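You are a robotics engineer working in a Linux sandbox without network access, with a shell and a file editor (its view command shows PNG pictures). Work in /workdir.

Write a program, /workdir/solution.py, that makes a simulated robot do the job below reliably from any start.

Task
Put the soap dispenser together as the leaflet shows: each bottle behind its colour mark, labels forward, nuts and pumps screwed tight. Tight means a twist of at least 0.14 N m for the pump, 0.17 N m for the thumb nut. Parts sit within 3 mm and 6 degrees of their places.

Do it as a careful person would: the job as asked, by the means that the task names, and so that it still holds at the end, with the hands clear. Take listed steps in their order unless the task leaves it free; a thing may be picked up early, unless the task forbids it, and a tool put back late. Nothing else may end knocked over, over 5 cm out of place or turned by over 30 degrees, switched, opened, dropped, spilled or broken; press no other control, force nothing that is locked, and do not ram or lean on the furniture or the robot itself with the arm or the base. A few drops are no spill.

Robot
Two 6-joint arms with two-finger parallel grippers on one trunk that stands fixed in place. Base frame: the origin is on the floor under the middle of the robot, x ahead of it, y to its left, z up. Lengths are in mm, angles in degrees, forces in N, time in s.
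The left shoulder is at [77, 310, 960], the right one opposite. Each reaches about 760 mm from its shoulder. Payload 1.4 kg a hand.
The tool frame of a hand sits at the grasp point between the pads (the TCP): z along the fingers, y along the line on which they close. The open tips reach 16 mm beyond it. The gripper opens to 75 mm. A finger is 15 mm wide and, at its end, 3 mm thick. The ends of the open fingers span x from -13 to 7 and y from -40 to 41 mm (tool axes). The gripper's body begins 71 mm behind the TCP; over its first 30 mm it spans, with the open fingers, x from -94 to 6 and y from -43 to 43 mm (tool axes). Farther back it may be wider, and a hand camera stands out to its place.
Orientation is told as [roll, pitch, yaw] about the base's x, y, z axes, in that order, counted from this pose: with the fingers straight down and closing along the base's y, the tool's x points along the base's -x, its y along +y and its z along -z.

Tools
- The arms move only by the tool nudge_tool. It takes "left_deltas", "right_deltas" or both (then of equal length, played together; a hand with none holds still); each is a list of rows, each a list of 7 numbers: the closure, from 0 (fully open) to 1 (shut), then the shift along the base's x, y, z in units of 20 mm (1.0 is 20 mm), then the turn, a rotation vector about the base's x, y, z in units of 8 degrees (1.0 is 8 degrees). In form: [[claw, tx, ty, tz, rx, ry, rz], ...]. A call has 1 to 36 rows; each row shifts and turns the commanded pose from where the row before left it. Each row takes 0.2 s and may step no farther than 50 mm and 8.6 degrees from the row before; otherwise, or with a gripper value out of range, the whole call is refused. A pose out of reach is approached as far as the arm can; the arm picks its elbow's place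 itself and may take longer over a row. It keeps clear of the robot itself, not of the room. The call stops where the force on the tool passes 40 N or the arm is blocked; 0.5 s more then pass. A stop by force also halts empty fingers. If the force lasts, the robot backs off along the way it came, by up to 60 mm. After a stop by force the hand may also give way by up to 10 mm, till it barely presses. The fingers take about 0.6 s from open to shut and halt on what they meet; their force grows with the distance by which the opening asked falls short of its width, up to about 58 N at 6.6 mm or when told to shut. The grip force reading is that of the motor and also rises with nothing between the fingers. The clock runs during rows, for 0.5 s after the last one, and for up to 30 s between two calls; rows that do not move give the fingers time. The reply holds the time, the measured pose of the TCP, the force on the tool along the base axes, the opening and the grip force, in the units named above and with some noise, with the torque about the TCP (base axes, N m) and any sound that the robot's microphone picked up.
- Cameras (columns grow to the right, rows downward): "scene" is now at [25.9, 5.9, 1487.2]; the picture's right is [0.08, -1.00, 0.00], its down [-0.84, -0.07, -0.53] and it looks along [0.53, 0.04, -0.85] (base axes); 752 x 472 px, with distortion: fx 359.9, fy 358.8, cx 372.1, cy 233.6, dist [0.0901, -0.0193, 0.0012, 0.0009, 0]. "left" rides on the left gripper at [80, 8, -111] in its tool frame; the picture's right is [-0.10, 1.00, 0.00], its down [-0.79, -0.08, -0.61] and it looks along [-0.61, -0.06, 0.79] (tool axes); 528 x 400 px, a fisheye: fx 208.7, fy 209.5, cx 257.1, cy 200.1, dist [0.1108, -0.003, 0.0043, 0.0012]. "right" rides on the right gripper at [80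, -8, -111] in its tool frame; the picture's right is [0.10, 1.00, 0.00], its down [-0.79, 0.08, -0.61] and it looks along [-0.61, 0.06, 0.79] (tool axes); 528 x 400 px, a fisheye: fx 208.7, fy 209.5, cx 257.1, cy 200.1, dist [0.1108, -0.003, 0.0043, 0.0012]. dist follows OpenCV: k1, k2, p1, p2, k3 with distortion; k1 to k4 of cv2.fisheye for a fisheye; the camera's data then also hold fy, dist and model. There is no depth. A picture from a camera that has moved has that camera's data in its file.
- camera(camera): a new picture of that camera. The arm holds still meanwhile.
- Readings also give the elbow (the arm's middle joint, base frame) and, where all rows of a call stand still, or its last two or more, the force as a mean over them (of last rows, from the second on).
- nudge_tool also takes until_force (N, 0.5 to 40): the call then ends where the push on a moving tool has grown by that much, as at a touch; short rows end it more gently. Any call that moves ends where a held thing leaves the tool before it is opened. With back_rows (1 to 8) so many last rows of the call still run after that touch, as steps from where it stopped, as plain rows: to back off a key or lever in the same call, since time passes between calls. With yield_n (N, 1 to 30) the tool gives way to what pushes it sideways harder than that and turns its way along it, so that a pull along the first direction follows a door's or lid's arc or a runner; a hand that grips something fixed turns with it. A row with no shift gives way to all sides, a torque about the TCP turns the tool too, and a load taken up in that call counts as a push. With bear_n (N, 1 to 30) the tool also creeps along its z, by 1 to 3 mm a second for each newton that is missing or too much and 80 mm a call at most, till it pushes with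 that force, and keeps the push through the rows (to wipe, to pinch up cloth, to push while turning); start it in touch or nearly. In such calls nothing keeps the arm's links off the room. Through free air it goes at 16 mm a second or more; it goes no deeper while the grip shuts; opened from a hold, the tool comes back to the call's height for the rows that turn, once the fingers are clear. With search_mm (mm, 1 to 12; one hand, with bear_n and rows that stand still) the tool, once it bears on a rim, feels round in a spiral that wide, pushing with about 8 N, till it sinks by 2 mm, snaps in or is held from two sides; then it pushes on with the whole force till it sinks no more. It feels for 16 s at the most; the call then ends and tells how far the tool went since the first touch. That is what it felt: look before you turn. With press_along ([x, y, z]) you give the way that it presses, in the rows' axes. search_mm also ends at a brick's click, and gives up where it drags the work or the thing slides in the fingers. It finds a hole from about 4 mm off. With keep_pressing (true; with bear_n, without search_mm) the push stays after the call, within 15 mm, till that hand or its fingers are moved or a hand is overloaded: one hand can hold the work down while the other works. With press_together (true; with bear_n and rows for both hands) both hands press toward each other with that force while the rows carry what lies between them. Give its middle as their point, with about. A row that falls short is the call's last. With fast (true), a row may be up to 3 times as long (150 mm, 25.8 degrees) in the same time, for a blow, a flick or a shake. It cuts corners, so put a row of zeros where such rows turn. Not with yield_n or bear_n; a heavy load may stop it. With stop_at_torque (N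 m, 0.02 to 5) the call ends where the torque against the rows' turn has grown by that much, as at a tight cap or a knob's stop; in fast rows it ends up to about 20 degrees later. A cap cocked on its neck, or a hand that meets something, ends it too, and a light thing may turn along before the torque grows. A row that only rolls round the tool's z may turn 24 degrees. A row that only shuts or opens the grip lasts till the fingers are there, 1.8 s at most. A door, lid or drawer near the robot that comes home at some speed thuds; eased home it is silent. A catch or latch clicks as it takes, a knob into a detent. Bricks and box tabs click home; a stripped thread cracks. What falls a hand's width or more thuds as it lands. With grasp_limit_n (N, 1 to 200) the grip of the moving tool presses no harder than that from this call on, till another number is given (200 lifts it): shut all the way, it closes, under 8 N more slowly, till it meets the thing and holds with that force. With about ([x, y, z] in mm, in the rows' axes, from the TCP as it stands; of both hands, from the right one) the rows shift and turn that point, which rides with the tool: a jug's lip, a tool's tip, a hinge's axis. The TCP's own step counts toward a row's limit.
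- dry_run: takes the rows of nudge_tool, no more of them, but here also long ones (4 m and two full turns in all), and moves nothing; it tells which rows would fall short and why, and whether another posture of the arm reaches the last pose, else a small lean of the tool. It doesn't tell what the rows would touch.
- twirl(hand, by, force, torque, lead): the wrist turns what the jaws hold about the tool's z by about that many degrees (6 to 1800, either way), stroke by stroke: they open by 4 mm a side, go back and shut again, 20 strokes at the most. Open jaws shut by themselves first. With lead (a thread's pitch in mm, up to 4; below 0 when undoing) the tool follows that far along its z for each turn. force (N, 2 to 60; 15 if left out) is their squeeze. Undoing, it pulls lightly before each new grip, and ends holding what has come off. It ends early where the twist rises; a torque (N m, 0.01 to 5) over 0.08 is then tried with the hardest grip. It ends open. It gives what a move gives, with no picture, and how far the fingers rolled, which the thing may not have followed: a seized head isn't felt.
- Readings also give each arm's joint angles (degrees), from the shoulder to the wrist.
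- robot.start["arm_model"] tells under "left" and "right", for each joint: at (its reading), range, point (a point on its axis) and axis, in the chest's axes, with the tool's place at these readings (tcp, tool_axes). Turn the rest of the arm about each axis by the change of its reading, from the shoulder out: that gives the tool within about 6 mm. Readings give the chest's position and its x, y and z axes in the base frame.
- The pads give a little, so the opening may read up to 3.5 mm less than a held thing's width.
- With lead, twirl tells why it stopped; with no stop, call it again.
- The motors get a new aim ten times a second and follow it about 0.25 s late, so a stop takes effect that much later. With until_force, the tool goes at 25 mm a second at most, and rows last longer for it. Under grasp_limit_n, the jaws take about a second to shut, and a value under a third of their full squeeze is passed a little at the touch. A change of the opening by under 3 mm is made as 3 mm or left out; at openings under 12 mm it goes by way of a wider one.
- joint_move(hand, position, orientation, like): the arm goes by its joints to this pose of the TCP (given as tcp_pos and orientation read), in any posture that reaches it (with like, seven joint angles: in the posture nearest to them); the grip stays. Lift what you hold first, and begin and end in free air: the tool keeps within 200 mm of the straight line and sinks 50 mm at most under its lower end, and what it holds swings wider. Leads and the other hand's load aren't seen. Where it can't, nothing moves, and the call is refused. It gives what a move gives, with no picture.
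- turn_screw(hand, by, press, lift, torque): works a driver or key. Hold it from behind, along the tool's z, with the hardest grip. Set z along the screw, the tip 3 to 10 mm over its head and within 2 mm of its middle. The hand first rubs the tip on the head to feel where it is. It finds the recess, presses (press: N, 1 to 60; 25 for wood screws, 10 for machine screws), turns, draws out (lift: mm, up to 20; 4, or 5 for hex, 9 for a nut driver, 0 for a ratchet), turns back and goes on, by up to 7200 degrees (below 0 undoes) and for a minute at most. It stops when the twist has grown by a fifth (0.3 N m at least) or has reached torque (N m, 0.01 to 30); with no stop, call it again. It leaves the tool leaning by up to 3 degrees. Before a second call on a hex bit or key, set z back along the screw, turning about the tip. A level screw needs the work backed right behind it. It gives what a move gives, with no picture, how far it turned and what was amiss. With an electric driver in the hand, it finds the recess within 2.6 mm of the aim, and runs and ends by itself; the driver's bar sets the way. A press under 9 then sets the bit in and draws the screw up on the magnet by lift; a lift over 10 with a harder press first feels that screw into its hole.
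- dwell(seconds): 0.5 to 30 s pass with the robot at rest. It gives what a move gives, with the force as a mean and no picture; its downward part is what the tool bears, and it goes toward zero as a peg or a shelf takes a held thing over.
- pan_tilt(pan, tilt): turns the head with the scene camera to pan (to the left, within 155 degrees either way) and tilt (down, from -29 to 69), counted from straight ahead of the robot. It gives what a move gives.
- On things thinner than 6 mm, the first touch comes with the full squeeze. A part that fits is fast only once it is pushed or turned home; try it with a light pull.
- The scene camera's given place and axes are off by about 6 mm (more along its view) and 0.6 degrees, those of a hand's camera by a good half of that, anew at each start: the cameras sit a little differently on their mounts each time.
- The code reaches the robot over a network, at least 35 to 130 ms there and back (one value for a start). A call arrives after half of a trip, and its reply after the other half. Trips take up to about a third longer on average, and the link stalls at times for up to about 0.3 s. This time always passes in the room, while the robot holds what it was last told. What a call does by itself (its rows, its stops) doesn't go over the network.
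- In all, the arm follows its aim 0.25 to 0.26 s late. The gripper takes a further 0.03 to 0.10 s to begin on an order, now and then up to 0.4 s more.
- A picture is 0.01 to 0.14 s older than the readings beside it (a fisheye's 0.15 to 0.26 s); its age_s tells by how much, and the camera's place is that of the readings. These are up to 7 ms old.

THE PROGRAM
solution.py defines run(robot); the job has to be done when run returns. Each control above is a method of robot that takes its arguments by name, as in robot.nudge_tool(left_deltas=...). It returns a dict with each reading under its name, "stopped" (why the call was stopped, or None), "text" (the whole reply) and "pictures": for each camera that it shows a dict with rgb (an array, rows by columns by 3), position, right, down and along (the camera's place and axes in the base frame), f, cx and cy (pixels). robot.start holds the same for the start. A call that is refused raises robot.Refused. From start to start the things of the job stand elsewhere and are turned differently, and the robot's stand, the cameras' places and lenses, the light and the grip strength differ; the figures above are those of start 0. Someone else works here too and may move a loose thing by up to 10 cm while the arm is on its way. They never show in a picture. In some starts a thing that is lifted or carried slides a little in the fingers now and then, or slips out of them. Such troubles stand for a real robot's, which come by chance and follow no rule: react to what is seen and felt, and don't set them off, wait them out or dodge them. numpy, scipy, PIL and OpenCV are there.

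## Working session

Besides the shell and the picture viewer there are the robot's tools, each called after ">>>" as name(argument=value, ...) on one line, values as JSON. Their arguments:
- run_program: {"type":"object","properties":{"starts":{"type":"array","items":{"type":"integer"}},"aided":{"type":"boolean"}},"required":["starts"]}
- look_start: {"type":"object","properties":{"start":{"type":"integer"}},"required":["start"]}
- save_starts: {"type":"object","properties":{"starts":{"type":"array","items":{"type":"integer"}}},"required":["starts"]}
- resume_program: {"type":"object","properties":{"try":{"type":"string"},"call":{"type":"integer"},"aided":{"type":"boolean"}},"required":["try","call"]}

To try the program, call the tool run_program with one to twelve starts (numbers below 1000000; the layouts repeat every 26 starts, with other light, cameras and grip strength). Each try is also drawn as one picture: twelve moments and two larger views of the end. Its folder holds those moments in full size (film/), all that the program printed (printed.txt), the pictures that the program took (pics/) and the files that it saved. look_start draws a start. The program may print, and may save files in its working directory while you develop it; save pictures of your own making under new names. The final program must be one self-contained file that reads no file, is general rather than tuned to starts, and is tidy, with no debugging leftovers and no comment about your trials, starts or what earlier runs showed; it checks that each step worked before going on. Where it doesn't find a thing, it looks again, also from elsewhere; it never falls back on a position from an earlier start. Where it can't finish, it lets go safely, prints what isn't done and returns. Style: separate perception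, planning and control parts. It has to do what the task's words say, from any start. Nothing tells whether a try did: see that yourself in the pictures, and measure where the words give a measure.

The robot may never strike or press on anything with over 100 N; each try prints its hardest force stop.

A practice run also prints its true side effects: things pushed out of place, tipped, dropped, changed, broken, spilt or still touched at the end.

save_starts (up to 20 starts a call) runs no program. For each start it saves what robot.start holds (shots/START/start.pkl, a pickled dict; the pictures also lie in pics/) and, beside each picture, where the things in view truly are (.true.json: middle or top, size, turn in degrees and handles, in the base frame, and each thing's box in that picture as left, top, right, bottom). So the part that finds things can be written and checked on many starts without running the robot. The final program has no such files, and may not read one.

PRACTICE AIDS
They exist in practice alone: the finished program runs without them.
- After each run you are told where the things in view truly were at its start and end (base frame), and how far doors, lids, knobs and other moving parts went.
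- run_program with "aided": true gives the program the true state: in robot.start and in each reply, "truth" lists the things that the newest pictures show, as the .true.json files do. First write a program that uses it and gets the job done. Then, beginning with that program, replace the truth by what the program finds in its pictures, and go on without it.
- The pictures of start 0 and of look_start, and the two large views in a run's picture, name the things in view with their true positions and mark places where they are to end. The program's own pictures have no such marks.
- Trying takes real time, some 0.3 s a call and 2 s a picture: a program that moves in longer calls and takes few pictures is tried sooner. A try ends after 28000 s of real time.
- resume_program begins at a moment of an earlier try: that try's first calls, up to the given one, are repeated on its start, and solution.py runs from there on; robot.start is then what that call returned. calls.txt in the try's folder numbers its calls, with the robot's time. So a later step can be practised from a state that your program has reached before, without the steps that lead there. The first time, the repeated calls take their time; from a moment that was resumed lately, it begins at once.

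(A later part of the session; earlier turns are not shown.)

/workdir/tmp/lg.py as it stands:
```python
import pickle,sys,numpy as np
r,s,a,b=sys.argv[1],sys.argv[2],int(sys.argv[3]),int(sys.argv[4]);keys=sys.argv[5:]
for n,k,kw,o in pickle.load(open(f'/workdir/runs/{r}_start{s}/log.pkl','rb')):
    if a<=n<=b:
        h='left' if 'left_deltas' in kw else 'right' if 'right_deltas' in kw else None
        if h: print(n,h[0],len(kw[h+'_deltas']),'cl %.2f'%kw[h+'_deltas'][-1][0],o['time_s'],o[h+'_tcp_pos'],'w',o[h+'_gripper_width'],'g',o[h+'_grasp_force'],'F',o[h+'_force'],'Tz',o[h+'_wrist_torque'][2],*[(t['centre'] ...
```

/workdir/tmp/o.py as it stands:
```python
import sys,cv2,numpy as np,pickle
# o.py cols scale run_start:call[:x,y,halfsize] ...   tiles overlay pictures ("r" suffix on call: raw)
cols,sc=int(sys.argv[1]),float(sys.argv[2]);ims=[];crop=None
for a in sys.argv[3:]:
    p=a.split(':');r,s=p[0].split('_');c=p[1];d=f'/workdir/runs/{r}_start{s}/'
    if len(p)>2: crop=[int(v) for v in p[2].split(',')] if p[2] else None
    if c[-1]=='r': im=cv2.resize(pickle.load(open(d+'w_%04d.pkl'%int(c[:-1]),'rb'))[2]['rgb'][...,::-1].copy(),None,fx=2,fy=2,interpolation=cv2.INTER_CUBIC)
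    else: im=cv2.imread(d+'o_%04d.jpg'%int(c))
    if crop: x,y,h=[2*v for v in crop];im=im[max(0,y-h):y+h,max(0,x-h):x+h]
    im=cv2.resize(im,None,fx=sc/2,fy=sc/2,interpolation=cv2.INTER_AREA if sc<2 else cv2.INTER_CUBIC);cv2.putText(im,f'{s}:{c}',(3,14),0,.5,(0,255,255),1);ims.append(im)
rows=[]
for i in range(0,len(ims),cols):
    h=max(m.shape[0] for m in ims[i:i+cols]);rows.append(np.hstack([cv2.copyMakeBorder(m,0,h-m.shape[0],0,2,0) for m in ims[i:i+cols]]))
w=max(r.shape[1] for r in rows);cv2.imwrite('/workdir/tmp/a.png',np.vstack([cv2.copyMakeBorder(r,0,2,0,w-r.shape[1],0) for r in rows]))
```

```bash
cd /workdir; cat src/m7_arm.py; cat src/m6_plan.py
```

```text
# ==================================================================================================
# Control: one arm
# ==================================================================================================

TRAVEL_STEP = np.array([4.0, 4, 4, 6, 6, 8])      # degrees of each joint in one row
BACKSWING = np.array([0.9, 0.9, 0.9, 0.9, 1.2, 1.2])
FRICTION = np.array([[-0.38, -1.2, -0.85, -0.7, -0.65, -0.57], [0.38, 1.0, 0.7, 0.55, 0.6, 0.57]])


def joint_line(start, end):
    count = max(2, int(np.ceil((abs(end - start) / TRAVEL_STEP).max())))
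    return [start + (end - start) * share for share in eased(count)]


def straight_line(start, end, step):
    span = max(length(end[:3, 3] - start[:3, 3]), 2.5 * length(turn_vector(inverse(start) @ end)))
    return [blend(start, end, share) for share in eased(max(2, int(np.ceil(span / step))))]


class Arm:
    """One arm. It is sent to true poses; the world model turns them into motor angles.

    A joint stops short of its command by its friction, so each command leads by what that joint
    was last seen to trail in that direction.
    """

    def __init__(self, robot, world, hand):
        self.robot, self.world, self.hand = robot, world, hand
        self.reply = robot.start
        self.command = read_pose(robot.start, hand)
        self.aim = self.joints.copy()
        self.way = np.ones(6)
        self.trail, self.unloaded_trail = FRICTION.copy(), FRICTION.copy()
        self.closure = 0.0

    @property
    def joints(self):
        return self.world.joints[self.hand]

    @property
    def pose(self):
        return self.world.pose(self.hand)

    @property
    def opening(self):
        return self.reply[self.hand + "_gripper_width"]

    @property
    def twist(self):
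        """The torque (N m) against a clockwise turn about the vertical."""
        return self.reply[self.hand + "_wrist_torque"][2]

    def _send(self, commands, rest, play, **options):
        """Play commanded joint angles, one row each unless a step is too long for a row."""
        rows = []
        for joints in commands:
            pose = tool_at(self.hand, np.clip(joints, LOWEST - 1, HIGHEST + 1))
            shift, turn = pose[:3, 3] - self.command[:3, 3], turn_vector(pose @ inverse(self.command))
            count = 1 + int(max(length(shift) / 49, length(turn) / 8.5))
            shift, turn = np.round(shift / count, 1), np.round(turn / count, 2)     # as the robot rounds them
            rows += [[self.closure, *(shift / 20).tolist(), *(turn / 8).tolist()]] * count
            self.command = frame(rotation(count * turn) @ self.command[:3, :3], self.command[:3, 3] + count * shift)
        rows += [[self.closure] + [0.0] * 6] * rest
        for first in range(0, len(rows), 36):
            self._read(self.robot.nudge_tool(**{self.hand + "_deltas": rows[first:first + 36]}, **options), play)

    def _read(self, reply, play):
        self.reply, reading = reply, read_pose(reply, self.hand)
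        self.world.arm_moved(self.hand, joints_at(self.hand, reading), play, self.opening)
        if reply["stopped"]:
            self.command, self.aim = reading, self.joints.copy()
            raise Trouble(f"the {self.hand} arm was stopped: {reply['stopped']}")

    def _restate_command(self):
        """Rows are relative. If the free arm is farther off than friction explains, name the commanded pose."""
        off = joints_at(self.hand, self.command) - self.joints
        if max((FRICTION[0] - off).max(), (off - FRICTION[1]).max()) > 0.8:
            with contextlib.suppress(self.robot.Refused):
                self._read(self.robot.joint_move(hand=self.hand, position=self.command[:3, 3].tolist(),
                                                 orientation=orientation(self.command).tolist(),
                                                 like=list(self.reply[self.hand + "_joint angles"])),
                           self.world.play[self.hand])

    def _follow(self, path, free):
        """Go through these motor angles. In free air, learn from where the joints end."""
        play, commands, run = self.world.play[self.hand], [], np.zeros(6)
        for joints in path:
            onward = (joints - self.aim) * self.way
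            step = self.way * np.where(onward > -0.1, np.maximum(onward, 0), onward)
            run = np.where(step * self.way < 0, 0, run) + abs(step)
            self.way = np.where(step * self.way < 0, -self.way, self.way)
            self.aim = self.aim + step
            play = np.clip(play + step / 0.2, -1, 1)
            commands.append(self.aim + self.trail[(self.way > 0).astype(int), range(6)])
        self._send(commands, 2 + free, play)
        if free and self.closure < 1:
            self._restate_command()
        if free:
            lag = np.clip(self.aim - self.joints, -1, 1)
            self.trail[(self.way > 0).astype(int), range(6)] += 0.6 * (run > 0.6) * lag
            self.trail = np.clip(self.trail, FRICTION - 1.6, FRICTION + 1.6)

    def _motor_joints(self, pose, play=np.zeros(6)):
        joints = self.world.motor_joints(self.hand, pose, play)
        if joint_room(joints) < min(-2, joint_room(self.joints) - 2):
            raise Trouble(f"a pose is out of the {self.hand} arm's reach")
        return joints

    def move(self, poses, free=True):
        self._follow([self._motor_joints(pose) for pose in poses], free)

    def slide(self, start, end, step=5.0, free=True):
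        self.move(straight_line(start, end, step), free)

    def withdraw(self, shift):
        """Move by this shift, or as much of it as is within reach."""
        poses = [self.pose, *straight_line(self.pose, moved(*shift) @ self.pose, 9.0)]
        rooms = [joint_room(self.world.motor_joints(self.hand, pose)) for pose in poses[1:]]
        poses = poses[:1 + (np.minimum.accumulate(rooms) > 0).sum()]
        self.move(poses[1:], free=self.closure < 1)

    def settle(self, pose):
        """Come to a pose from a little above it, with every joint moving, so that none is left stuck."""
        way = self._motor_joints(pose) - self.world.motor_joints(self.hand, moved(z=12) @ pose)
        way = np.where(abs(way) > 0.25, np.sign(way), (1, 1, 1, 1, -1, 1)) * np.maximum(abs(way), BACKSWING)
        end = self._motor_joints(pose, np.sign(way))
        self._follow(joint_line(self.aim, end - way) + [end - way * share for share in np.linspace(1, 0, 5)], True)

    def relax(self):
        """Stop pushing on what the hand touches."""
        slack = self.joints + FRICTION.mean(0)
        self._send(joint_line(joints_at(self.hand, self.command), slack), 2, self.world.play[self.hand])
        self.aim = self.joints.copy()

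    def open(self, opening):
        closure = float(np.clip(1 - opening / FULL_OPENING, 0, 1))
        if closure != self.closure:
            if self.closure == 1:
                self.trail = self.unloaded_trail.copy()
            self.closure = closure
            self._send([], 3, self.world.play[self.hand])

    def shut(self, force):
        self.closure, self.unloaded_trail = 1.0, self.trail.copy()
        self._send([], 3, self.world.play[self.hand], grasp_limit_n=force)


# ==================================================================================================
# Planning: grasps, routes, views and the holder's place
# ==================================================================================================

FINGER_SECTIONS = ((16, -6, 2.5), (6, -14, 4), (-4, -22, 5.5), (-14, -31, 7), (-21, -38, 10), (-28, -46, 13),
                   (-36, -57, 16), (-44, -70, 20), (-52, -94, 22), (-64, -94, 25))    # z, least x and thickness
CAMERA_CORNERS = ((88, -103), (103, -117), (90, -132), (75, -118))                    # x and z
CRUISE = 910.0            # at this height an empty hand passes over any part, wherever that has got to
FULL_OPENING = 75.0
STEEPEST = 66.0           # the most that a hand leans

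# How a kind of part is handled. A grip is a point and a yaw in the part's frame, and a lean to the
# side. The pads bear so far beyond the TCP. The hand lines up so far above the grip, lifts the part
# by so much, and opens so wide to take it and to let it go. With a slant, it comes and goes from behind.
Kind = namedtuple("Kind", "grips tilts pad width force above lift opening slant", defaults=[0])
KINDS = {
    "holder": Kind([((0, ROW - 27, 30), yaw, 0) for yaw in (0, 180)]
                   + [((x, ROW, 30), yaw, 0) for x in (-PITCH / 2, PITCH / 2) for yaw in (90, 270)],
                   range(0, 31, 10), 8, 5.0, 200, 20, 22, 23),
    "bottle": Kind([((0, 0, 105), yaw, 0) for yaw in range(0, 360, 15)], range(0, 41, 8), 6, 21.6, 30, 28, 35, 40),
    "plate": Kind([((0, 0, 2), yaw, 0) for yaw in (0, 180)], range(0, 41, 5), 11, 42.0, 40, 16, 40, 55),
    "nut": Kind([((0, 0, 11.5), yaw, 0) for yaw in range(0, 360, 30)], range(0, 41, 10), 9, 24.0, 40, 18, 40, 42),
    "pump": Kind([((0, 0, 13), yaw, 0) for yaw in (90, 270, 75, 105, 255, 285)], range(10, 46, 5),
                 10, 29.6, 35, 25, 72, 46),
    "pan": Kind([((0, 0, 12.5), yaw, side) for side in (0, -16, 16) for yaw in (0, 180)], range(-10, 31, 10),
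                12, 40.0, 25, 22, 40, 48)}


def all_round(heights, step):
    return [((0, 0, z), yaw, 0) for z in heights for yaw in range(0, 360, step)]


def either_way(least, most):
    return [sense * tilt for tilt in range(least, most + 1, 10) for sense in (-1, 1)]


# More ways to take a part, for when it has fallen or stands awkwardly.
RESCUES = {
    "bottle": [Kind(all_round((35, 70), 90), either_way(20, 140), 6, 2 * BOTTLE_HALF, 25, 42, 45, 70),
               KINDS["bottle"]._replace(grips=all_round((106,), 15), tilts=either_way(0, 90), lift=45)],
    "plate": [KINDS["plate"]._replace(grips=[((x, 0, 2.5), yaw, 0) for x in range(-72, 73, 24) for yaw in (0, 180)],
                                      tilts=either_way(0, 60), pad=14),
              Kind([((x, 0, 2), yaw, 0) for x in (-PITCH / 2, PITCH / 2) for yaw in (90, 270)],      # through two holes
                   either_way(0, 40), 14, 35.0, 40, 16, 40, 48)],
    "nut": [KINDS["nut"]._replace(grips=all_round((10,), 10), tilts=either_way(0, 180), above=22, opening=38),
            KINDS["nut"]._replace(grips=all_round((11.5,), 10), tilts=(44, 48, 52), pad=13, opening=36, slant=1),
            Kind([((0, 0, 10), yaw, side) for yaw in range(0, 360, 15) for side in (-20, 20)],
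                 (-20, 0, 20, 40, 160, 180, 200, 220), 13, 24.0, 40, 22, 40, 34),
            Kind([((0, 0, NUT_TOP / 2), yaw, side) for yaw in (0, 180) for side in (70, 90, 110)],      # by its faces
                 either_way(0, 180), 11, NUT_TOP, 30, 24, 40, 30)],
    "pump": [KINDS["pump"]._replace(grips=all_round((12,), 15), tilts=either_way(20, 110), above=30, opening=58)],
    "pan": [KINDS["pan"]._replace(grips=[((x, 0, 10), yaw, 0) for x in (0, -30, 30) for yaw in (0, 180)],
                                  tilts=either_way(0, 60), opening=56)]}
PAN_RUB = KINDS["pan"]._replace(pad=16, opening=14)

# A screwed part's pitch, its height in the holder when tight, and how much higher its thread starts. It is turned
# by a grip so far up, pressed so far down in the first stroke, and in steps no larger than the chunk near the end.
# For the way back the open hand rises by so much.
Thread = namedtuple("Thread", "pitch seat start grip pad tilts press chunk rise")
THREADS = {"nut": Thread(1.0, POST_TOP + PLATE[2], 5.5, 11.5, 9, (0, 10, 20), 1, 18, 0),
           "pump": Thread(3.3, 109.7, 6.8, 15, 12, (10, 15, 20), 6, 13, 38)}

Way = namedtuple("Way", "seat poses cost")    # where a part is to end, and the poses that lead there
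# A take's grasp is the tool's pose in the part's frame; the pads turn the part square as they shut.
Take = namedtuple("Take", "rating hand kind grasp square")
Plan = namedtuple("Plan", Take._fields + ("way",))
Strokes = namedtuple("Strokes", "hand tilt first last")


def kind_of(name):
    return KINDS[family(name)]


def finger_points(opening):
    return np.array([(x, side * (opening / 2 + out), z) for z, least, thick in FINGER_SECTIONS for side in (-1, 1)
                     for x in np.linspace(least, 8, 2 + (8 - least) // 14)
                     for out in (0, np.interp(x, (least - 1, -6), (min(thick, 3 - z / 6), thick)))])


def hand_points(opening):
    """Points on the fingers, the gripper's body, the camera's rod and the camera, in the tool frame."""
    return np.vstack([finger_points(opening), grid(np.linspace(-94, 6, 9), np.linspace(-45, 45, 7), [-71, -86, -101, -140]),
                      grid([0, 15, 30, 45, 60], [-10, 10], [-114]),
                      [(x, y, z) for x, z in CAMERA_CORNERS for y in (-20, 0, 20)]])


def comfort(world, hand, tools, points, solids, margin=1.0):
    """How well an arm can take these tool poses: 0 at best, minus infinity if out of reach or blocked.

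    The hand has to keep this margin, except for the fingertips, which may graze what lies under them.
    """
    steepest = np.arccos(min(1.0, *(-tool[2, 2] for tool in tools))) / DEGREE
    if steepest > STEEPEST:
        return -np.inf
    room = 15.0
    for tool in tools:
        room = min(room, joint_room(world.motor_joints(hand, tool)))
        if room < 2:
            return -np.inf
    at_tips = points[:, 2] > -20
    body, tips = (clearance(np.vstack([carry(tool, some) for tool in tools]) + (0, 0, graze), solids)
                  for some, graze in ((points[~at_tips], 0), (points[at_tips], 4)))
    if body < margin or tips < -2.5:
        return -np.inf
    return room - 15 + min(body - 15, 0) + 2 * min(tips - 3, 0) - 0.5 * max(steepest - 45, 0)


def grasp_pose(point, yaw, tilt, pad, side=0.0):
    """The tool pose that has its pads, so far beyond the TCP, on this point.

    The fingers close along y turned by the yaw. They tilt about that line, which is level unless they lean to the side.
    """
    return upright(*point, yaw) @ turned(x=side) @ turned(y=-tilt) @ DOWN @ moved(z=-pad)


def way_up(tool, kind):
    """The direction in which open fingers leave a part without sweeping across it."""
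    up = AXES[2] - tool[2, 1] * tool[:3, 1] - kind.slant * tool[:3, 2]
    return up / (length(up) + 1e-9)


def work_area(world):
    """A function that tells how far points lie outside the holder, the boards and the table between them."""
    corners = [carry(world.pose(name), grid([-1, 1], [-1, 1], [0]) * (BASE if name == "holder" else BOARD))[:, :2]
               for name in world.shapes if name not in PARTS]
    hull = cv2.convexHull(np.vstack(corners).astype(np.float32))[:, 0]
    sides = np.roll(hull, -1, 0) - hull
    outward = sides[:, ::-1] * (1, -1) / length(sides)[:, None]
    return lambda points: (points[..., :2] @ outward.T - (hull * outward).sum(1)).max(-1)


def overhang(beyond, tool, points):
    """The cost of a hand reaching low over the edge of the work area, where unknown things stand."""
    points = carry(tool, points)
    return 0.15 * max(0, beyond(points[points[:, 2] < tool[2, 3] + 60]).max())


def takes(world, name, kinds, margin=1.0, failed=()):
    """The grasps by which a hand can get at a part, the best first. Tool poses that have failed count for less.

    The shutting fingers may scrape what the part lies on, but must not meet anything beside it.
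    """
    pose, solids, others, beyond, found = world.pose(name), world.solids(), world.solids(name), work_area(world), []
    floor = (-np.inf, -np.inf, max(TABLE, carry(pose, world.shapes[name].points)[:, 2].min()) + 3)
    for kind in kinds:
        points, height = hand_points(kind.opening), max(kind.lift, kind.above + 15)
        swept = np.vstack([finger_points(opening) for opening in np.linspace(kind.width, kind.opening, 3)])
        for (point, yaw, side), tilt, hand in itertools.product(kind.grips, kind.tilts, SIDE):
            askew = wrap(side, 90)
            grasp, square = (grasp_pose(point, yaw, tilt, kind.pad, turn) for turn in (side, side - askew))
            tool = pose @ grasp
            tools = [moved(*way_up(tool, kind) * height * share) @ tool for share in (1, 0.5, 0)]
            rating = comfort(world, hand, tools, points, solids, margin)
            gap = clearance(np.maximum(carry(tool, swept), floor), others) if rating > -np.inf else 0
            if gap > 1:
                rating -= 0.15 * lean(pose @ square) + 55 * abs((pose @ square)[2, 1]) + abs(askew)
                rating -= overhang(beyond, tool, points) + 0.3 * abs(point[0]) * (name in PARTS) + 2 * max(0, 3 - gap)
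                rating -= sum(10 for other in failed if length(carry(other, points) - carry(tool, points)).mean() < 30)
                found.append(Take(rating, hand, kind, grasp, square))
    return sorted(found, key=lambda take: -take.rating)


def choose_grasp(world, name, ways, kinds, margin, failed):
    """The take and the way that suit both the place where a part is and where it is to go, or None."""
    others, beyond, best, plan = world.solids(name), work_area(world), -np.inf, None
    ways = [way for way in ways if name == "holder" or clearance(carry(way.poses[0], world.shapes[name].points), others) > 6]
    for take in takes(world, name, kinds, margin, failed):
        points = hand_points(take.kind.opening)
        for way in ways:
            if take.rating - way.cost > best + 1:
                tools = [pose @ take.square for pose in way.poses]
                total = take.rating - way.cost + comfort(world, take.hand, tools, points, others)
                if total > best and total - overhang(beyond, tools[-1], points) > best:
                    best, plan = total - overhang(beyond, tools[-1], points), Plan(*take, way)
    return plan


def resting_ways(world, name):
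    """Ways down to free places: upright or, as a stopgap, lying with its top to the side or toward the robot."""
    shape, here, beyond = world.shapes[name], world.pose(name)[:3, 3], work_area(world)
    others, free = world.solids(name), []
    hand = min(SIDE, key=lambda hand: length(here - shoulder(hand)))

    def effort(spot):
        room = clearance(spot + grid([-40, 0, 40], [-40, 0, 40], [78]), others)
        return (0.02 * length(spot - here) + 0.03 * abs(length(spot[:2] - shoulder(hand)[:2]) - 330)
                + 0.3 * max(0, GOOD_CLEARANCE - room))

    places = grid(np.arange(200, 560, 20), np.arange(-400, 640, 20), [TABLE])
    for spot in sorted(places[beyond(places) < -25], key=effort):
        if len(free) < 10 and all(length(spot - other) > 45 for other in free):
            around = spot + grid([-22, 22], [-22, 22], [0])
            levels = {ground(world, point) for point in around}
            if len(levels) == 1 and clearance(around + (0, 0, max(levels) - TABLE + 12), others) > 11:
                free.append(spot)
    stances = [(yaw, 0, 0, 0.0) for yaw in range(0, 360, 20) if name not in PUMPS]          # yaw, tip, spin and cost
    if name in (*MARKS, *NUTS, *PUMPS):
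        stances += [(yaw, 90, spin, 60 + abs(abs(yaw) - 45) / 3) for yaw in range(-120, 121, 20) for spin in (0, 90, 180, 270)]
    if name in NUTS:
        stances += [(yaw, 180, spin, 140.0) for yaw in (-45, 45) for spin in (0, 90, 180, 270)]
    ways, efforts, points = [], [(spot, effort(spot)) for spot in free], hand_points(kind_of(name).opening)
    for (spot, fare), (yaw, tip, spin, cost) in itertools.product(efforts, stances):
        yaw += bearing(hand, spot)
        pose = upright(*spot[:2], 0, yaw) @ turned(y=-tip) @ turned(z=spin) @ moved(*-shape.middle)
        pose = moved(z=ground(world, spot) - carry(pose, shape.points)[:, 2].min()) @ pose
        if tip and name in NUTS:          # a tilted hand has to take it from there
            cost -= comfort(world, hand, [grasp_pose(carry(pose, shape.middle) + (0, 0, 2), yaw, 50, 11)], points, others, 8)
        if cost < np.inf and clearance(carry(moved(z=12) @ pose, shape.points), others) > 11:
            ways.append(Way(pose, [moved(z=45) @ pose, pose], cost + fare))
    return sorted(ways, key=lambda way: way.cost)


def choose_strokes(world, name):
    """The hand, tilt and range of yaws that give the longest strokes round a screwed part."""
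    thread, others = THREADS[family(name)], world.solids(name)
    middle, points = world.pose(name)[:3, 3], hand_points(kind_of(name).opening)
    heights = (middle[2] + thread.grip + max(thread.rise, 20), TABLE + thread.seat + thread.grip)
    best, strokes = 0.0, None
    for hand in SIDE:
        for tilt in thread.tilts:
            run = []
            for yaw in bearing(hand, middle) + np.arange(-130, 131, 5):
                tools = [grasp_pose((*middle[:2], z), yaw, tilt, thread.pad) for z in heights]
                run = run + [yaw] if comfort(world, hand, tools, points, others) > -22 else []
                if run and run[-1] - run[0] - 1.5 * tilt > best:
                    best, strokes = run[-1] - run[0] - 1.5 * tilt, Strokes(hand, tilt, run[-1], run[0])
    if strokes is None:
        raise Trouble(f"no hand can turn the {name}")
    return strokes


def to_polar(hand, pose):
    """A tool pose as radius, bearing and height about the shoulder, and yaw against that bearing, pitch and roll."""
    (roll, pitch, yaw), way = orientation(pose), bearing(hand, pose[:3, 3])
    return np.array([length(pose[:2, 3] - shoulder(hand)[:2]), way, pose[2, 3], wrap(yaw - way), pitch, roll])


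def from_polar(hand, polar):
    radius, way, z, yaw, pitch, roll = polar
    return (upright(*shoulder(hand)[:2], z, way) @ upright(radius, 0, 0, yaw)
            @ turned(y=pitch) @ turned(x=roll) @ DOWN)


def polar_line(a, b, step):
    span = max(length(np.r_[b[0] - a[0], (b[1] - a[1]) * 7, b[2] - a[2]]), 4 * abs(b[3:] - a[3:]).max())
    return [a + (b - a) * share for share in eased(1 + int(span / step))]


def parking_pose(hand):
    return from_polar(hand, (290, 62 * SIDE[hand], 985, 0, -12, 0))


def plan_route(world, hand, goal):
    """Tool poses, one for each row, that lead up from where the hand is, across, and down to the goal."""
    held, points = world.held(hand), hand_points(world.openings[hand])
    if held:
        points = np.vstack([points, carry(world.pose(held, hand), world.shapes[held].points)])
    solids = world.solids(held)
    ends = [to_polar(hand, world.pose(hand)), to_polar(hand, goal)]
    needed = min(1.5, joint_room(world.joints[hand]) - 1)

    def reachable(polar):
        return joint_room(world.motor_joints(hand, from_polar(hand, polar))) > needed

    def raised(polar, z):
        while polar[2] + 1 < z and reachable(polar + min(10, z - polar[2]) * np.eye(6)[2]):
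            polar = polar + min(10, z - polar[2]) * np.eye(6)[2]
        return polar

    def rate(stops):
        line = stops[:1] + [polar for a, b in zip(stops, stops[1:]) for polar in polar_line(a, b, 14)]
        if not all(map(reachable, line[1:-1])):
            return -np.inf
        return clearance(np.vstack([carry(from_polar(hand, polar), points) for polar in line]), solids)

    lowest = max(ends[0][2], ends[1][2])
    levels = [(z, raised(ends[0], z), raised(ends[1], z)) for z in lowest + np.arange(0, max(20, 1030 - lowest), 20)]
    enough = min(GOOD_CLEARANCE, *(rate([end]) for end in levels[-1][1:])) - 2
    if length(goal[:2, 3] - world.pose(hand)[:2, 3]) > 50:
        levels.sort(key=lambda level: max(0, CRUISE - level[0]))

    def choices():
        for _, a, b in levels:
            yield [a, b]
        chance = np.random.default_rng(0)
        for _ in range(600):
            z, a, b = levels[chance.integers(len(levels))]
            middle = a + (b - a) * chance.uniform(0, 1, 6)
            middle += chance.uniform((-110, -15, 0, 0, -15, -15), (30, 15, 0, 0, 15, 15))
            middle[2] = z
            yield [a, middle, b]

    best, stops = -np.inf, None
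    for count, choice in enumerate(choices()):
        rating = rate(choice)
        if rating > best + 1:
            best, stops = rating, choice
        if best > max(enough - count / 25, min(3, enough)):
            break
    if best < min(3, enough):
        raise Trouble(f"there is no clear way for the {hand} arm")
    stops = [ends[0], *stops, ends[1]]
    return [from_polar(hand, polar) for a, b in zip(stops, stops[1:]) if abs(a - b).max() > 0.01
            for polar in polar_line(a, b, 22)]


def viewing_pose(hand, point, tilt, spin):
    """A tool pose at this point, with the fingers tilted away from the shoulder and spun about their length."""
    return upright(*point, bearing(hand, point)) @ turned(y=-tilt) @ turned(z=spin) @ DOWN


def choose_view(watch, hand, place, worth):
    """The tool pose near a place whose view is worth most. It stays on the near side of the farthest part."""
    world = watch.world
    farthest = max(pose[0, 3] for _, pose in world.solids())
    points = grid(place[0] + np.arange(-160, 81, 60), place[1] + np.arange(-140, 141, 70), [880, 940])
    tools = [viewing_pose(hand, point, tilt, spin) for point in points[points[:, 0] < farthest]
             for tilt in (0, 20) for spin in (0, -50, 50, -100, 100)]
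    tools = [tool for tool in tools if joint_room(joints_at(hand, tool)) > 10]
    worths = np.array([worth(watch.imagine(hand, tool)) for tool in tools])
    for i in np.argsort(-worths, kind="stable"):
        if worths[i] > 0 and clearance(carry(tools[i], hand_points(FULL_OPENING)), world.solids()) > 22:
            return tools[i]
    return None


def spots(places, points):
    """Where points of the holder would lie for each of many places (x, y, yaw)."""
    cos, sin = np.cos(places[:, 2:] * DEGREE), np.sin(places[:, 2:] * DEGREE)
    x, y = np.transpose(points)
    return np.stack([places[:, :1] + cos * x - sin * y, places[:, 1:2] + sin * x + cos * y], -1)


def reach_margin(places):
    """By how much each place of the holder is within reach of both arms.

    The left arm has to turn upright over the necks and studs. The right arm has to reach them with
    its hand tilted, and it holds the plate best where that points at its shoulder.
    """
    row = spots(places, grid([-POST, -PITCH, 0, PITCH, POST], [ROW]))
    rays = row - shoulder("right")[:2]
    left, right = length(row - shoulder("left")[:2]), length(rays)
    askew = abs(wrap(np.arctan2(rays[:, 2, 1], rays[:, 2, 0]) / DEGREE - places[:, 2], 180))
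    return np.min([560 - right[:, 1:4].max(1), 590 - right.max(1), 595 - askew - right[:, 2],
                   450 - left[:, 1:4].max(1), 490 - left.max(1), left.min(1) - 220], 0)


def choose_holder_place(world):
    """The nearest pose of the holder that both arms reach well, on the free table between the boards."""
    pose = world.pose("holder")
    here = np.array([*pose[:2, 3], heading(pose)])
    rim = np.vstack([grid(np.linspace(-1, 1, 9), [-1, 1]), grid([-1, 1], [-0.5, 0, 0.5])]) * BASE[:2]
    others = [name for name in world.shapes if name != "holder" and world.parent(name) is None]

    def gaps(places):
        points = np.pad(spots(places, rim).reshape(-1, 2), ((0, 0), (0, 1)))
        each = [world.shapes[name].gap(carry(inverse(world.pose(name)), points) * (1, 1, 0) + (0, 0, 4))
                for name in others]
        return np.min(each, 0).reshape(len(places), -1).min(1)

    places = here + grid(np.arange(-200, 101, 10), np.arange(-140, 141, 10), np.arange(-90, 91, 6))
    effort = length(places[:, :2] - here[:2]) + 2 * abs(places[:, 2] - here[2])
    ratings = np.minimum(reach_margin(places), 15) - 0.03 * effort
    ratings[work_area(world)(spots(places, rim)).max(1) > 15] = -np.inf
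    tight = min(8, gaps(here[None])[0] - 2)
    for some in np.array_split(places[np.argsort(-ratings)[:np.isfinite(ratings).sum()]], 200):
        free = gaps(some) > 12
        for share in (0.2, 0.4, 0.6, 0.8):
            free &= gaps(here + (some - here) * share) > tight
        if free.any():
            x, y, yaw = some[free.argmax()]
            return upright(x, y, TABLE, yaw)
    return pose
```

```bash
cd /workdir; cat tmp/v.sh; W=150 tmp/v.sh 041 76 150 215
```

```text
#!/bin/bash
# v.sh run start from to [grep -v pattern]
awk -v a=$3 -v b=$4 '$1>=a && $1<=b' /workdir/runs/$1_start$2/trace.txt | sed -E 's/ +/ /g; s/\[ /[/g; s/ (pubo|bobo):[0-9./]+//g; s/0\.([0-9][0-9])/\1/g' | grep -vE "${5:-NOTHING}" | cut -c1-${W:-190}
 150 361 slide miss [0.3 -0.5 5. ] [0. 0. -0.1] F [0.8 -0.9 3.7]
 151 363 slide miss [2.5 -5.3 6.1] [0.2 0.5 -0.8] F [-3.8 -6.9 3.5]
 152 366 slide miss [1.1 0.8 10. ] [1.6 0.3 -0. ] F [-5. -5.8 3.2]
 153 367 slide miss [1.5 3. 18.2] [1.9 0.3 -0.1] F [-0.9 -1.8 7.3]
 154 367 see r pan:83/1.00/73 fipu:70/61/66 grbo:47/35/44 whbo:72/71/67
 154 367 first pump on right T(55.4 20.7 120 y-96 t0) err(-1.7 -0.4 -0.3 y6 l1) grip [10.1 -0. 18.3 102.2 -101.9 -39.9] 
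 155 370 slide miss [-2.4 0.2 -1.1] [0.3 0.9 0.2] F [-0.5 -0.7 -3.1]
 155 370 line_up right first pump 1.4 first pump holder
 156 373 settle miss [0.2 0.4 -0.7] [0.1 0.3 -0. ]
 157 373 see r pan:84/1.00/81 fipu:74/61/71 orbo:61/36/56 grbo:73/24/63 whbo:74/65/67
 157 373 first pump on right T(48.5 21.9 122 y-96 t8) err(-1.0 -0.4 -0.0 y6 l9) grip [10.2 -0.1 18.2 102. -101.8 -40.1] 
 158 376 slide miss [0.9 0.4 4.7] [0.4 0. -0.1] F [0.8 -1.1 4.3]
 159 378 slide miss [1.9 -5. 5.8] [0.1 0.2 -0.8] F [-4.4 -6.5 2.7]
 160 380 slide miss [-0.1 1.9 0.8] [0.7 -0.2 0.1] F [-4.9 -3. -1.9]
 161 382 slide miss [1.2 2.4 9.4] [1.1 0.1 -0. ] F [0.6 0.3 6.6]
 162 382 see r pan:85/1.00/82 fipu:66/59/58 orbo:74/27/69 grbo:34/17/28 whbo:72/69/66
 162 382 first pump on right T(54.4 20.9 109 y-96 t2) err(-1.4 0.1 0.6 y6 l1) grip [10.4 -0. 18.2 100.9 -100.4 -41.4] 
 162 382 leave_on_thread right first pump 0 0
 162 382 let_go right first pump holder
 166 388 see r pan:83/1.00/73 fipu:71/82/65 grbo:78/26/69 whbo:66/66/60
 166 388 first pump on holder T(51.5 21.4 108 y-97 t0) err(-1.4 0.7 0.8 y1 l0) 
 166 388 point first pump left 10
 166 388 VARIANT 0
 167 390 travel left
 171 408 see l holder:79/55/74 plate:74/46/70 fipu:67/94/59 sepu:71/82/69 thpu:73/20/66 orbo:80/26/79 grbo:66/31/62 whbo:71/49/62
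 171 408 first pump on holder T(51.5 21.4 108 y-97 t0) err(-0.7 0.7 0.5 y0 l0) 
 171 408 line_up left left 2.2
 172 412 settle miss [-1.1 -1. -2.7] [0.5 0.4 0.1]
 173 412 see l holder:79/55/75 plate:73/46/68 fipu:70/94/62 sepu:71/82/69 thpu:71/12/71 orbo:82/24/79 grbo:67/31/64 whbo:73/46/65
 173 412 first pump on holder T(51.5 21.4 108 y-97 t0) err(-0.4 0.7 0.4 y0 l0) 
 174 415 slide miss [0.1 -0.5 0.6] [0.4 0.1 -0.5] F [0.2 0.1 1.5]
 174 415 shut_on left first pump 35
 175 417 opening 28.7
 177 422 rose 2.07 F 2.1
 180 425 see l !holder:19/58/14 plate:79/99/78 pan:87/1.00/87 !fipu:08/91/08 sepu:85/13/85 !orbo:16/75/12 !grbo:14/42/13 !whbo:13/70/12 finu:62/1.00/5
 180 425 first pump on holder T(54.1 19.1 110 y-93 t3) err(2.6 -3.2 -1.6 y95 l0) 
 180 425 tighten first pump left 10
 181 429 slide miss [0.4 -2.6 0. ] [-0.6 0. -0.3] F [-0.4 -0.9 -2. ]
 182 431 line_up left left 2.2
 183 431 see l !holder:19/62/13 plate:80/76/79 pan:87/1.00/86 !fipu:05/94/03 sepu:74/96/69 thpu:78/10/78 !orbo:11/80/06 !grbo:12/39/06 !whbo:07/92/06
 183 431 first pump on holder T(50.8 21.6 109 y-93 t0) err(6.0 -5.6 -0.6 y95 l0) 
 185 436 JOINTMOVE
 185 436 slide miss [1.5 -7.3 29.4] [-3. -2.1 -0.3] F [-2.3 1. 18.6]
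 187 439 JOINTMOVE
 187 439 settle miss [1.9 -7.2 28.9] [-3.4 -1.8 -0.8]
 189 443 JOINTMOVE
 189 443 settle miss [1.9 -7.4 28.4] [-3.1 -2.2 -0.7]
 189 443 TROUBLE in tighten something holds the left hand back
 189 443 clear
 192 453 see s !holder:32/77/22 plate:87/1.00/87 pan:87/1.00/87 !fipu:11/92/10 sepu:71/96/63 thpu:71/96/63 !orbo:29/91/19 !grbo:14/39/11 !whbo:25/91/1
 192 453 first pump on holder T(50.8 21.6 109 y-94 t0) err(6.0 -5.6 -0.6 y96 l0) 
 192 453 lose holder
 192 453 search holder T(434.0 77.0 798 y112 t0) err(-7.9 2.7 0.0 y0 l0)
 192 453 see s plate:87/1.00/87 pan:87/1.00/87 fipu:60/92/56 sepu:71/96/64 thpu:71/96/63 orbo:73/81/70 grbo:76/39/76 whbo:71/84/66 finu:77/1.00/74 sen
 192 453 first pump on holder T(50.8 21.6 109 y-94 t0) err(5.7 -5.4 -0.8 y96 l0) 
 192 453 point first pump left 10
 192 453 VARIANT 0
 192 453 tighten first pump left 10
 192 453 travel left
 194 469 JOINTMOVE
 195 469 see l plate:80/36/79 pan:84/1.00/75 fipu:54/94/48 sepu:80/46/78 orbo:77/80/73 grbo:63/29/56 whbo:73/92/72 holder:73/61/70
 195 469 first pump on holder T(47.6 21.7 109 y-94 t2) err(6.8 -6.1 -0.9 y100 l1) 
 195 469 line_up left left 2.2
 196 472 settle miss [1.4 0.6 -13. ] [1.1 0.6 0. ]
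 197 475 settle miss [1. 0.7 -7.9] [0.6 0.2 0.3]
 198 478 settle miss [0.7 -0. -3.4] [0.2 0.3 0.1]
 199 478 see l plate:78/35/76 pan:85/1.00/81 !fipu:27/94/13 sepu:78/59/73 orbo:78/80/74 grbo:73/40/70 whbo:69/92/66 holder:73/62/69
 199 478 first pump on holder T(50.8 21.6 109 y-94 t0) err(3.6 -6.0 -0.9 y100 l1) 
 200 481 slide miss [-0.4 -0.9 0. ] [-0. 0.2 -0.1] F [0.1 0. 1.1]
 200 481 shut_on left first pump 32.0
 201 482 TROUBLE in shut_on the fingers did not close on the first pump
 201 482 clear
 206 496 see s plate:86/1.00/86 pan:87/1.00/87 fipu:55/92/49 sepu:71/96/63 thpu:72/96/63 orbo:73/81/71 grbo:77/40/75 whbo:72/84/68 finu:78/1.00/74 sen
 206 496 first pump on holder T(50.8 21.6 109 y-96 t0) err(3.7 -5.9 -1.0 y102 l1) 
 206 496 see s plate:86/1.00/86 pan:87/1.00/87 fipu:57/92/51 sepu:71/96/63 thpu:72/96/63 orbo:73/81/71 grbo:78/40/75 whbo:72/84/68 finu:78/1.00/74 sen
 206 496 first pump on holder T(50.8 21.6 109 y-96 t0) err(3.8 -5.9 -1.0 y102 l1) 
 206 496 point first pump left 10
 206 496 VARIANT 0
 206 496 tighten first pump left 10
 207 499 travel left
 209 506 see l plate:82/19/80 pan:85/1.00/82 fipu:52/94/44 sepu:82/33/76 orbo:78/80/75 grbo:77/38/74 whbo:68/92/65 holder:73/66/67
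 209 506 first pump on holder T(50.8 21.6 109 y-96 t0) err(4.4 -5.6 -0.8 y101 l1) 
 209 506 line_up left left 2.2
 210 510 settle miss [0.1 -0.8 0.7] [0.1 -0.2 -0.3]
 211 510 see l plate:80/24/79 pan:85/1.00/81 fipu:57/94/51 sepu:83/39/79 orbo:80/80/76 grbo:76/38/75 whbo:68/92/66 holder:73/62/68
 211 510 first pump on holder T(50.8 21.6 109 y-96 t0) err(4.5 -5.6 -0.8 y99 l0) 
 212 513 slide miss [0. 0.2 0.3] [0.4 -0.1 -0.2] F [-0.2 -0.5 0.9]
 212 513 shut_on left first pump 32.0
 213 515 STOP nudge_tool stopped in row 2 (left hand): the held thing left the tool; the commanded pose is now the measured one
 213 515 TROUBLE in shut_on the left arm was stopped: stopped in row 2 (left hand): the held thing left the tool; the commanded pose is now the measur
 213 515 clear
```

```bash
cd /workdir; python3 tmp/lg.py 041 76 173 184; python3 tmp/o.py 3 1 041_76:173 041_76:180 041_76:183 041_76:195 041_76:199 041_76:209
```

```text
174 l 10 cl 0.39 414.9 [385.9, 118.2, 887.3] w 45.8 g 0.0 F [0.2, 0.1, 1.5] Tz 0.01
175 l 3 cl 1.00 416.7 [385.8, 117.9, 886.2] w 28.7 g 30.9 F [0.3, -0.4, 3.8] Tz 0.02
176 l 4 cl 1.00 418.1 [385.8, 117.7, 886.6] w 28.7 g 31.0 F [-1.2, 1.2, -0.1] Tz -0.01
177 l 17 cl 1.00 422.2 [386.4, 120.5, 889.2] w 35.0 g 35.8 F [0.2, -3.6, 2.1] Tz -0.71
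178 l 4 cl 1.00 423.6 [386.9, 119.4, 889.5] w 35.0 g 36.4 F [-0.8, -1.3, -0.6] Tz -0.08
179 l 3 cl 0.39 425.0 [386.9, 119.3, 889.6] w 46.2 g 0.0 F [0.5, -1.2, 0.3] Tz -0.03
181 l 8 cl 0.39 428.9 [381.8, 121.5, 925.4] w 46.2 g 0.0 F [-0.4, -0.9, -2.0] Tz -0.07
182 l 7 cl 0.39 430.9 [379.6, 122.7, 925.1] w 46.2 g 0.0 F [-0.3, -0.4, -1.5] Tz -0.02
184 l 10 cl 0.39 435.1 [381.7, 116.8, 915.6] w 45.8 g 0.0 F [-1.8, 0.3, 19.1] Tz -0.06
```

View /workdir/tmp/a.png

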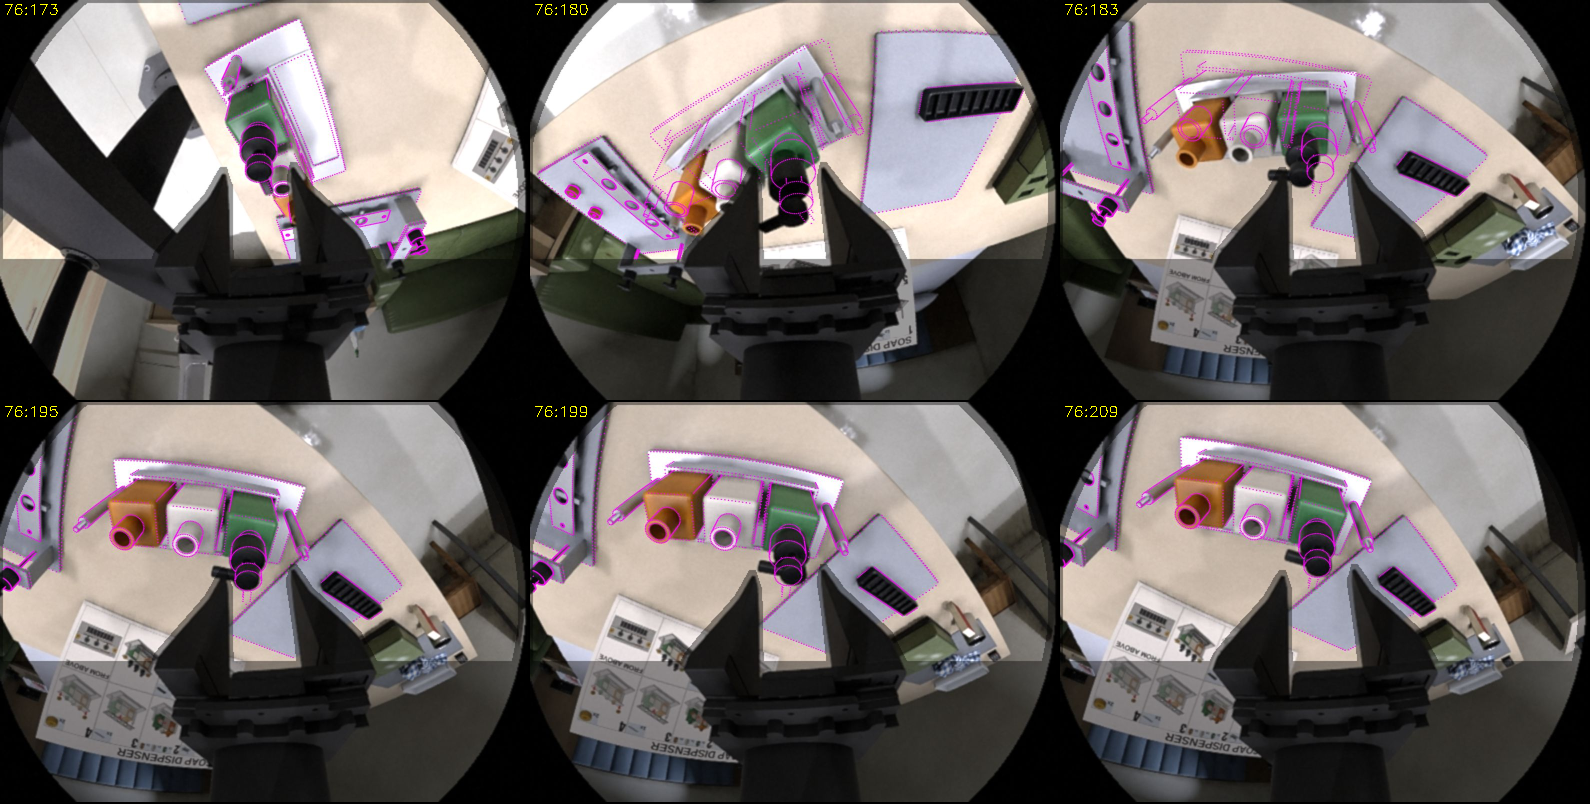

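```bash
cd /workdir; cat tmp/noz.py; python3 tmp/noz.py 041 2>&1 | cut -c1-220
```

```text
import sys,glob,re
for f in sorted(g for r in sys.argv[1:] for g in glob.glob(f'/workdir/runs/{r}_start*/trace.txt')):
    cur=None
    for l in open(f):
        m=re.search(r'== screw the (\w+ pump) on',l)
        if m: cur=m.group(1);seq=[];ph='';st=[]
        if not cur: continue
        m=re.search(cur+r' on holder T\((\S+) (\S+) (\d+) y(\S+) t(\S+)\) err\(\S+ \S+ (\S+) y(\S+)',l)
        if m and ph!='s':
            x='%s@%s%s'%(m.group(4),m.group(3)[1:],'t'+m.group(5) if m.group(5)!='0' else '')
            if not seq or seq[-1]!=x: seq.append(x)
        if m and ph=='s' and len(st)<2:
            x='%s@%s'%(m.group(4),m.group(3)[1:])
            if not st or st[-1]!=x: st.append(x)
        m=re.search(r'VARIANT (.)|rose (\S+)',l)
        if m: seq.append('V'+m.group(1) if m.group(1) else '^'+m.group(2)[:4])
        m=re.search(r' (point|tighten) \w+ pump (\w+) (\d+)',l)
        if m: hand=m.group(2)[0]+m.group(3)
        if ' stroke ' in l: ph='s';tw=re.search(r'twists \[(.*)\]',l).group(1).split(', ')[-2:]
        m=re.search(r'== done screw the \w+ pump on T\((\S+) \S+ \d+ y(\S+)',l)
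        if m: print(f.split('start')[1][:3].strip('/'),cur[:2],'x%4.0f'%float(m.group(1)),hand,'END %4s'%m.group(2),'|',' '.join(seq),'|',' '.join(st),'|',*tw);cur=None
77 fi x  54 l10 END  -19 | -10@08 V2 -10@08 ^-0.3 -6@09 ^3.69 1@08 | 132@07 -79@05 | 0.22 0.38
77 se x  -3 l10 END  -33 | -31@08 V0 -31@08 ^-0.6 -27@09 | -98@08 82@06 | 0.39 0.37
77 th x -58 l10 END  -12 | -41@08 V1 -41@08 -80@08 ^-0.1 6@08 | -86@08 92@06 | 0.41 0.3
78 fi x -58 l10 END  -11 | 68@08 V0 68@08 61@08 V0 61@08 ^-0.1 -103@08 ^-0.5 5@08 | -177@07 9@06 | 0.14 0.35
78 se x  -1 l10 END  -12 | -9@08 V1 -9@08 -49@08 ^-0.6 13@08 ^-0.9 -120@08 ^-0.2 3@08 | 179@07 -5@06 | 0.2 0.32
78 th x  54 l10 END  -22 | -9@08 V2 -9@08 ^0.28 -1@08 | 169@07 -8@06 | 0.26 0.28
79 fi x -57 l10 END  -12 | 69@08 V2 69@08 63@08 V2 63@08 ^2.0 -88@08 ^0.24 5@08 | -164@07 27@06 | 0.18 0.41
79 se x  -2 l10 END  -15 | 98@08 V0 98@08 85@08 V0 85@08 ^-0.9 -102@08 ^-0.4 3@08 | -172@07 18@06 | 0.32 0.41
79 th x  54 l10 END  -12 | -10@08 V1 -10@08 -50@08 ^-0.3 18@08 ^-0.0 -112@08 ^-0.6 5@08 | -177@07 3@06 | 0.4 0.33
80 fi x  54 l10 END  -13 | -11@09 V0 -11@09 ^-1.3 -7@09 ^-1.5 -7@09 ^-1.2 -7@09 ^-1.2 -7@09 | 123@07 -71@05 | 0.14 0.36
80 se x  -2 l10 END  -14 | -34@08 V1 -34@08 -74@08 ^-0.7 13@08 ^-1.3 -173@08 ^-1.1 4@08 | 134@07 -77@05 | 0.18 0.28
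80 th x -58 l10 END  -15 | -10@08 V2 -10@08 ^0.54 -2@08 ^2.1 4@08 | -76@08 106@07 | 0.15 0.34
81 fi x  54 l10 END  -31 | -28@08 V0 -28@08 ^-0.2 -24@09 | 105@07 -90@05 | 0.44 0.43
81 se x  -2 l10 END  -15 | -11@09 V1 -11@09 -51@08 ^-0.1 2@08 | 131@07 -80@05 | 0.46 0.36
81 th x -58 l10 END  -18 | -9@08 V2 -9@08 ^4.0 1@08 | -84@08 96@06 | 0.33 0.41
82 fi x  54 l10 END  -16 | -110@09 V2 -110@09 ^2.52 0@08 ^3.75 3@08 | -170@07 8@06 | 0.3 0.29
82 se x  -6 l10 END -100 | -98@08 V0 -98@08 ^0.7 -95@09t1 -95@09 | 70@07 -127@05 | 0.86 0.75
82 th x -58 l10 END  -15 | -88@09 V1 -88@09 -127@08 ^-0.9 3@08 | 178@07 -1@06 | 0.36 0.31
83 fi x  55 l10 END  -15 | -19@08 V2 -19@08 ^0.03 -11@08 ^2.86 3@08 | -77@08 99@06 | 0.71 0.61
```

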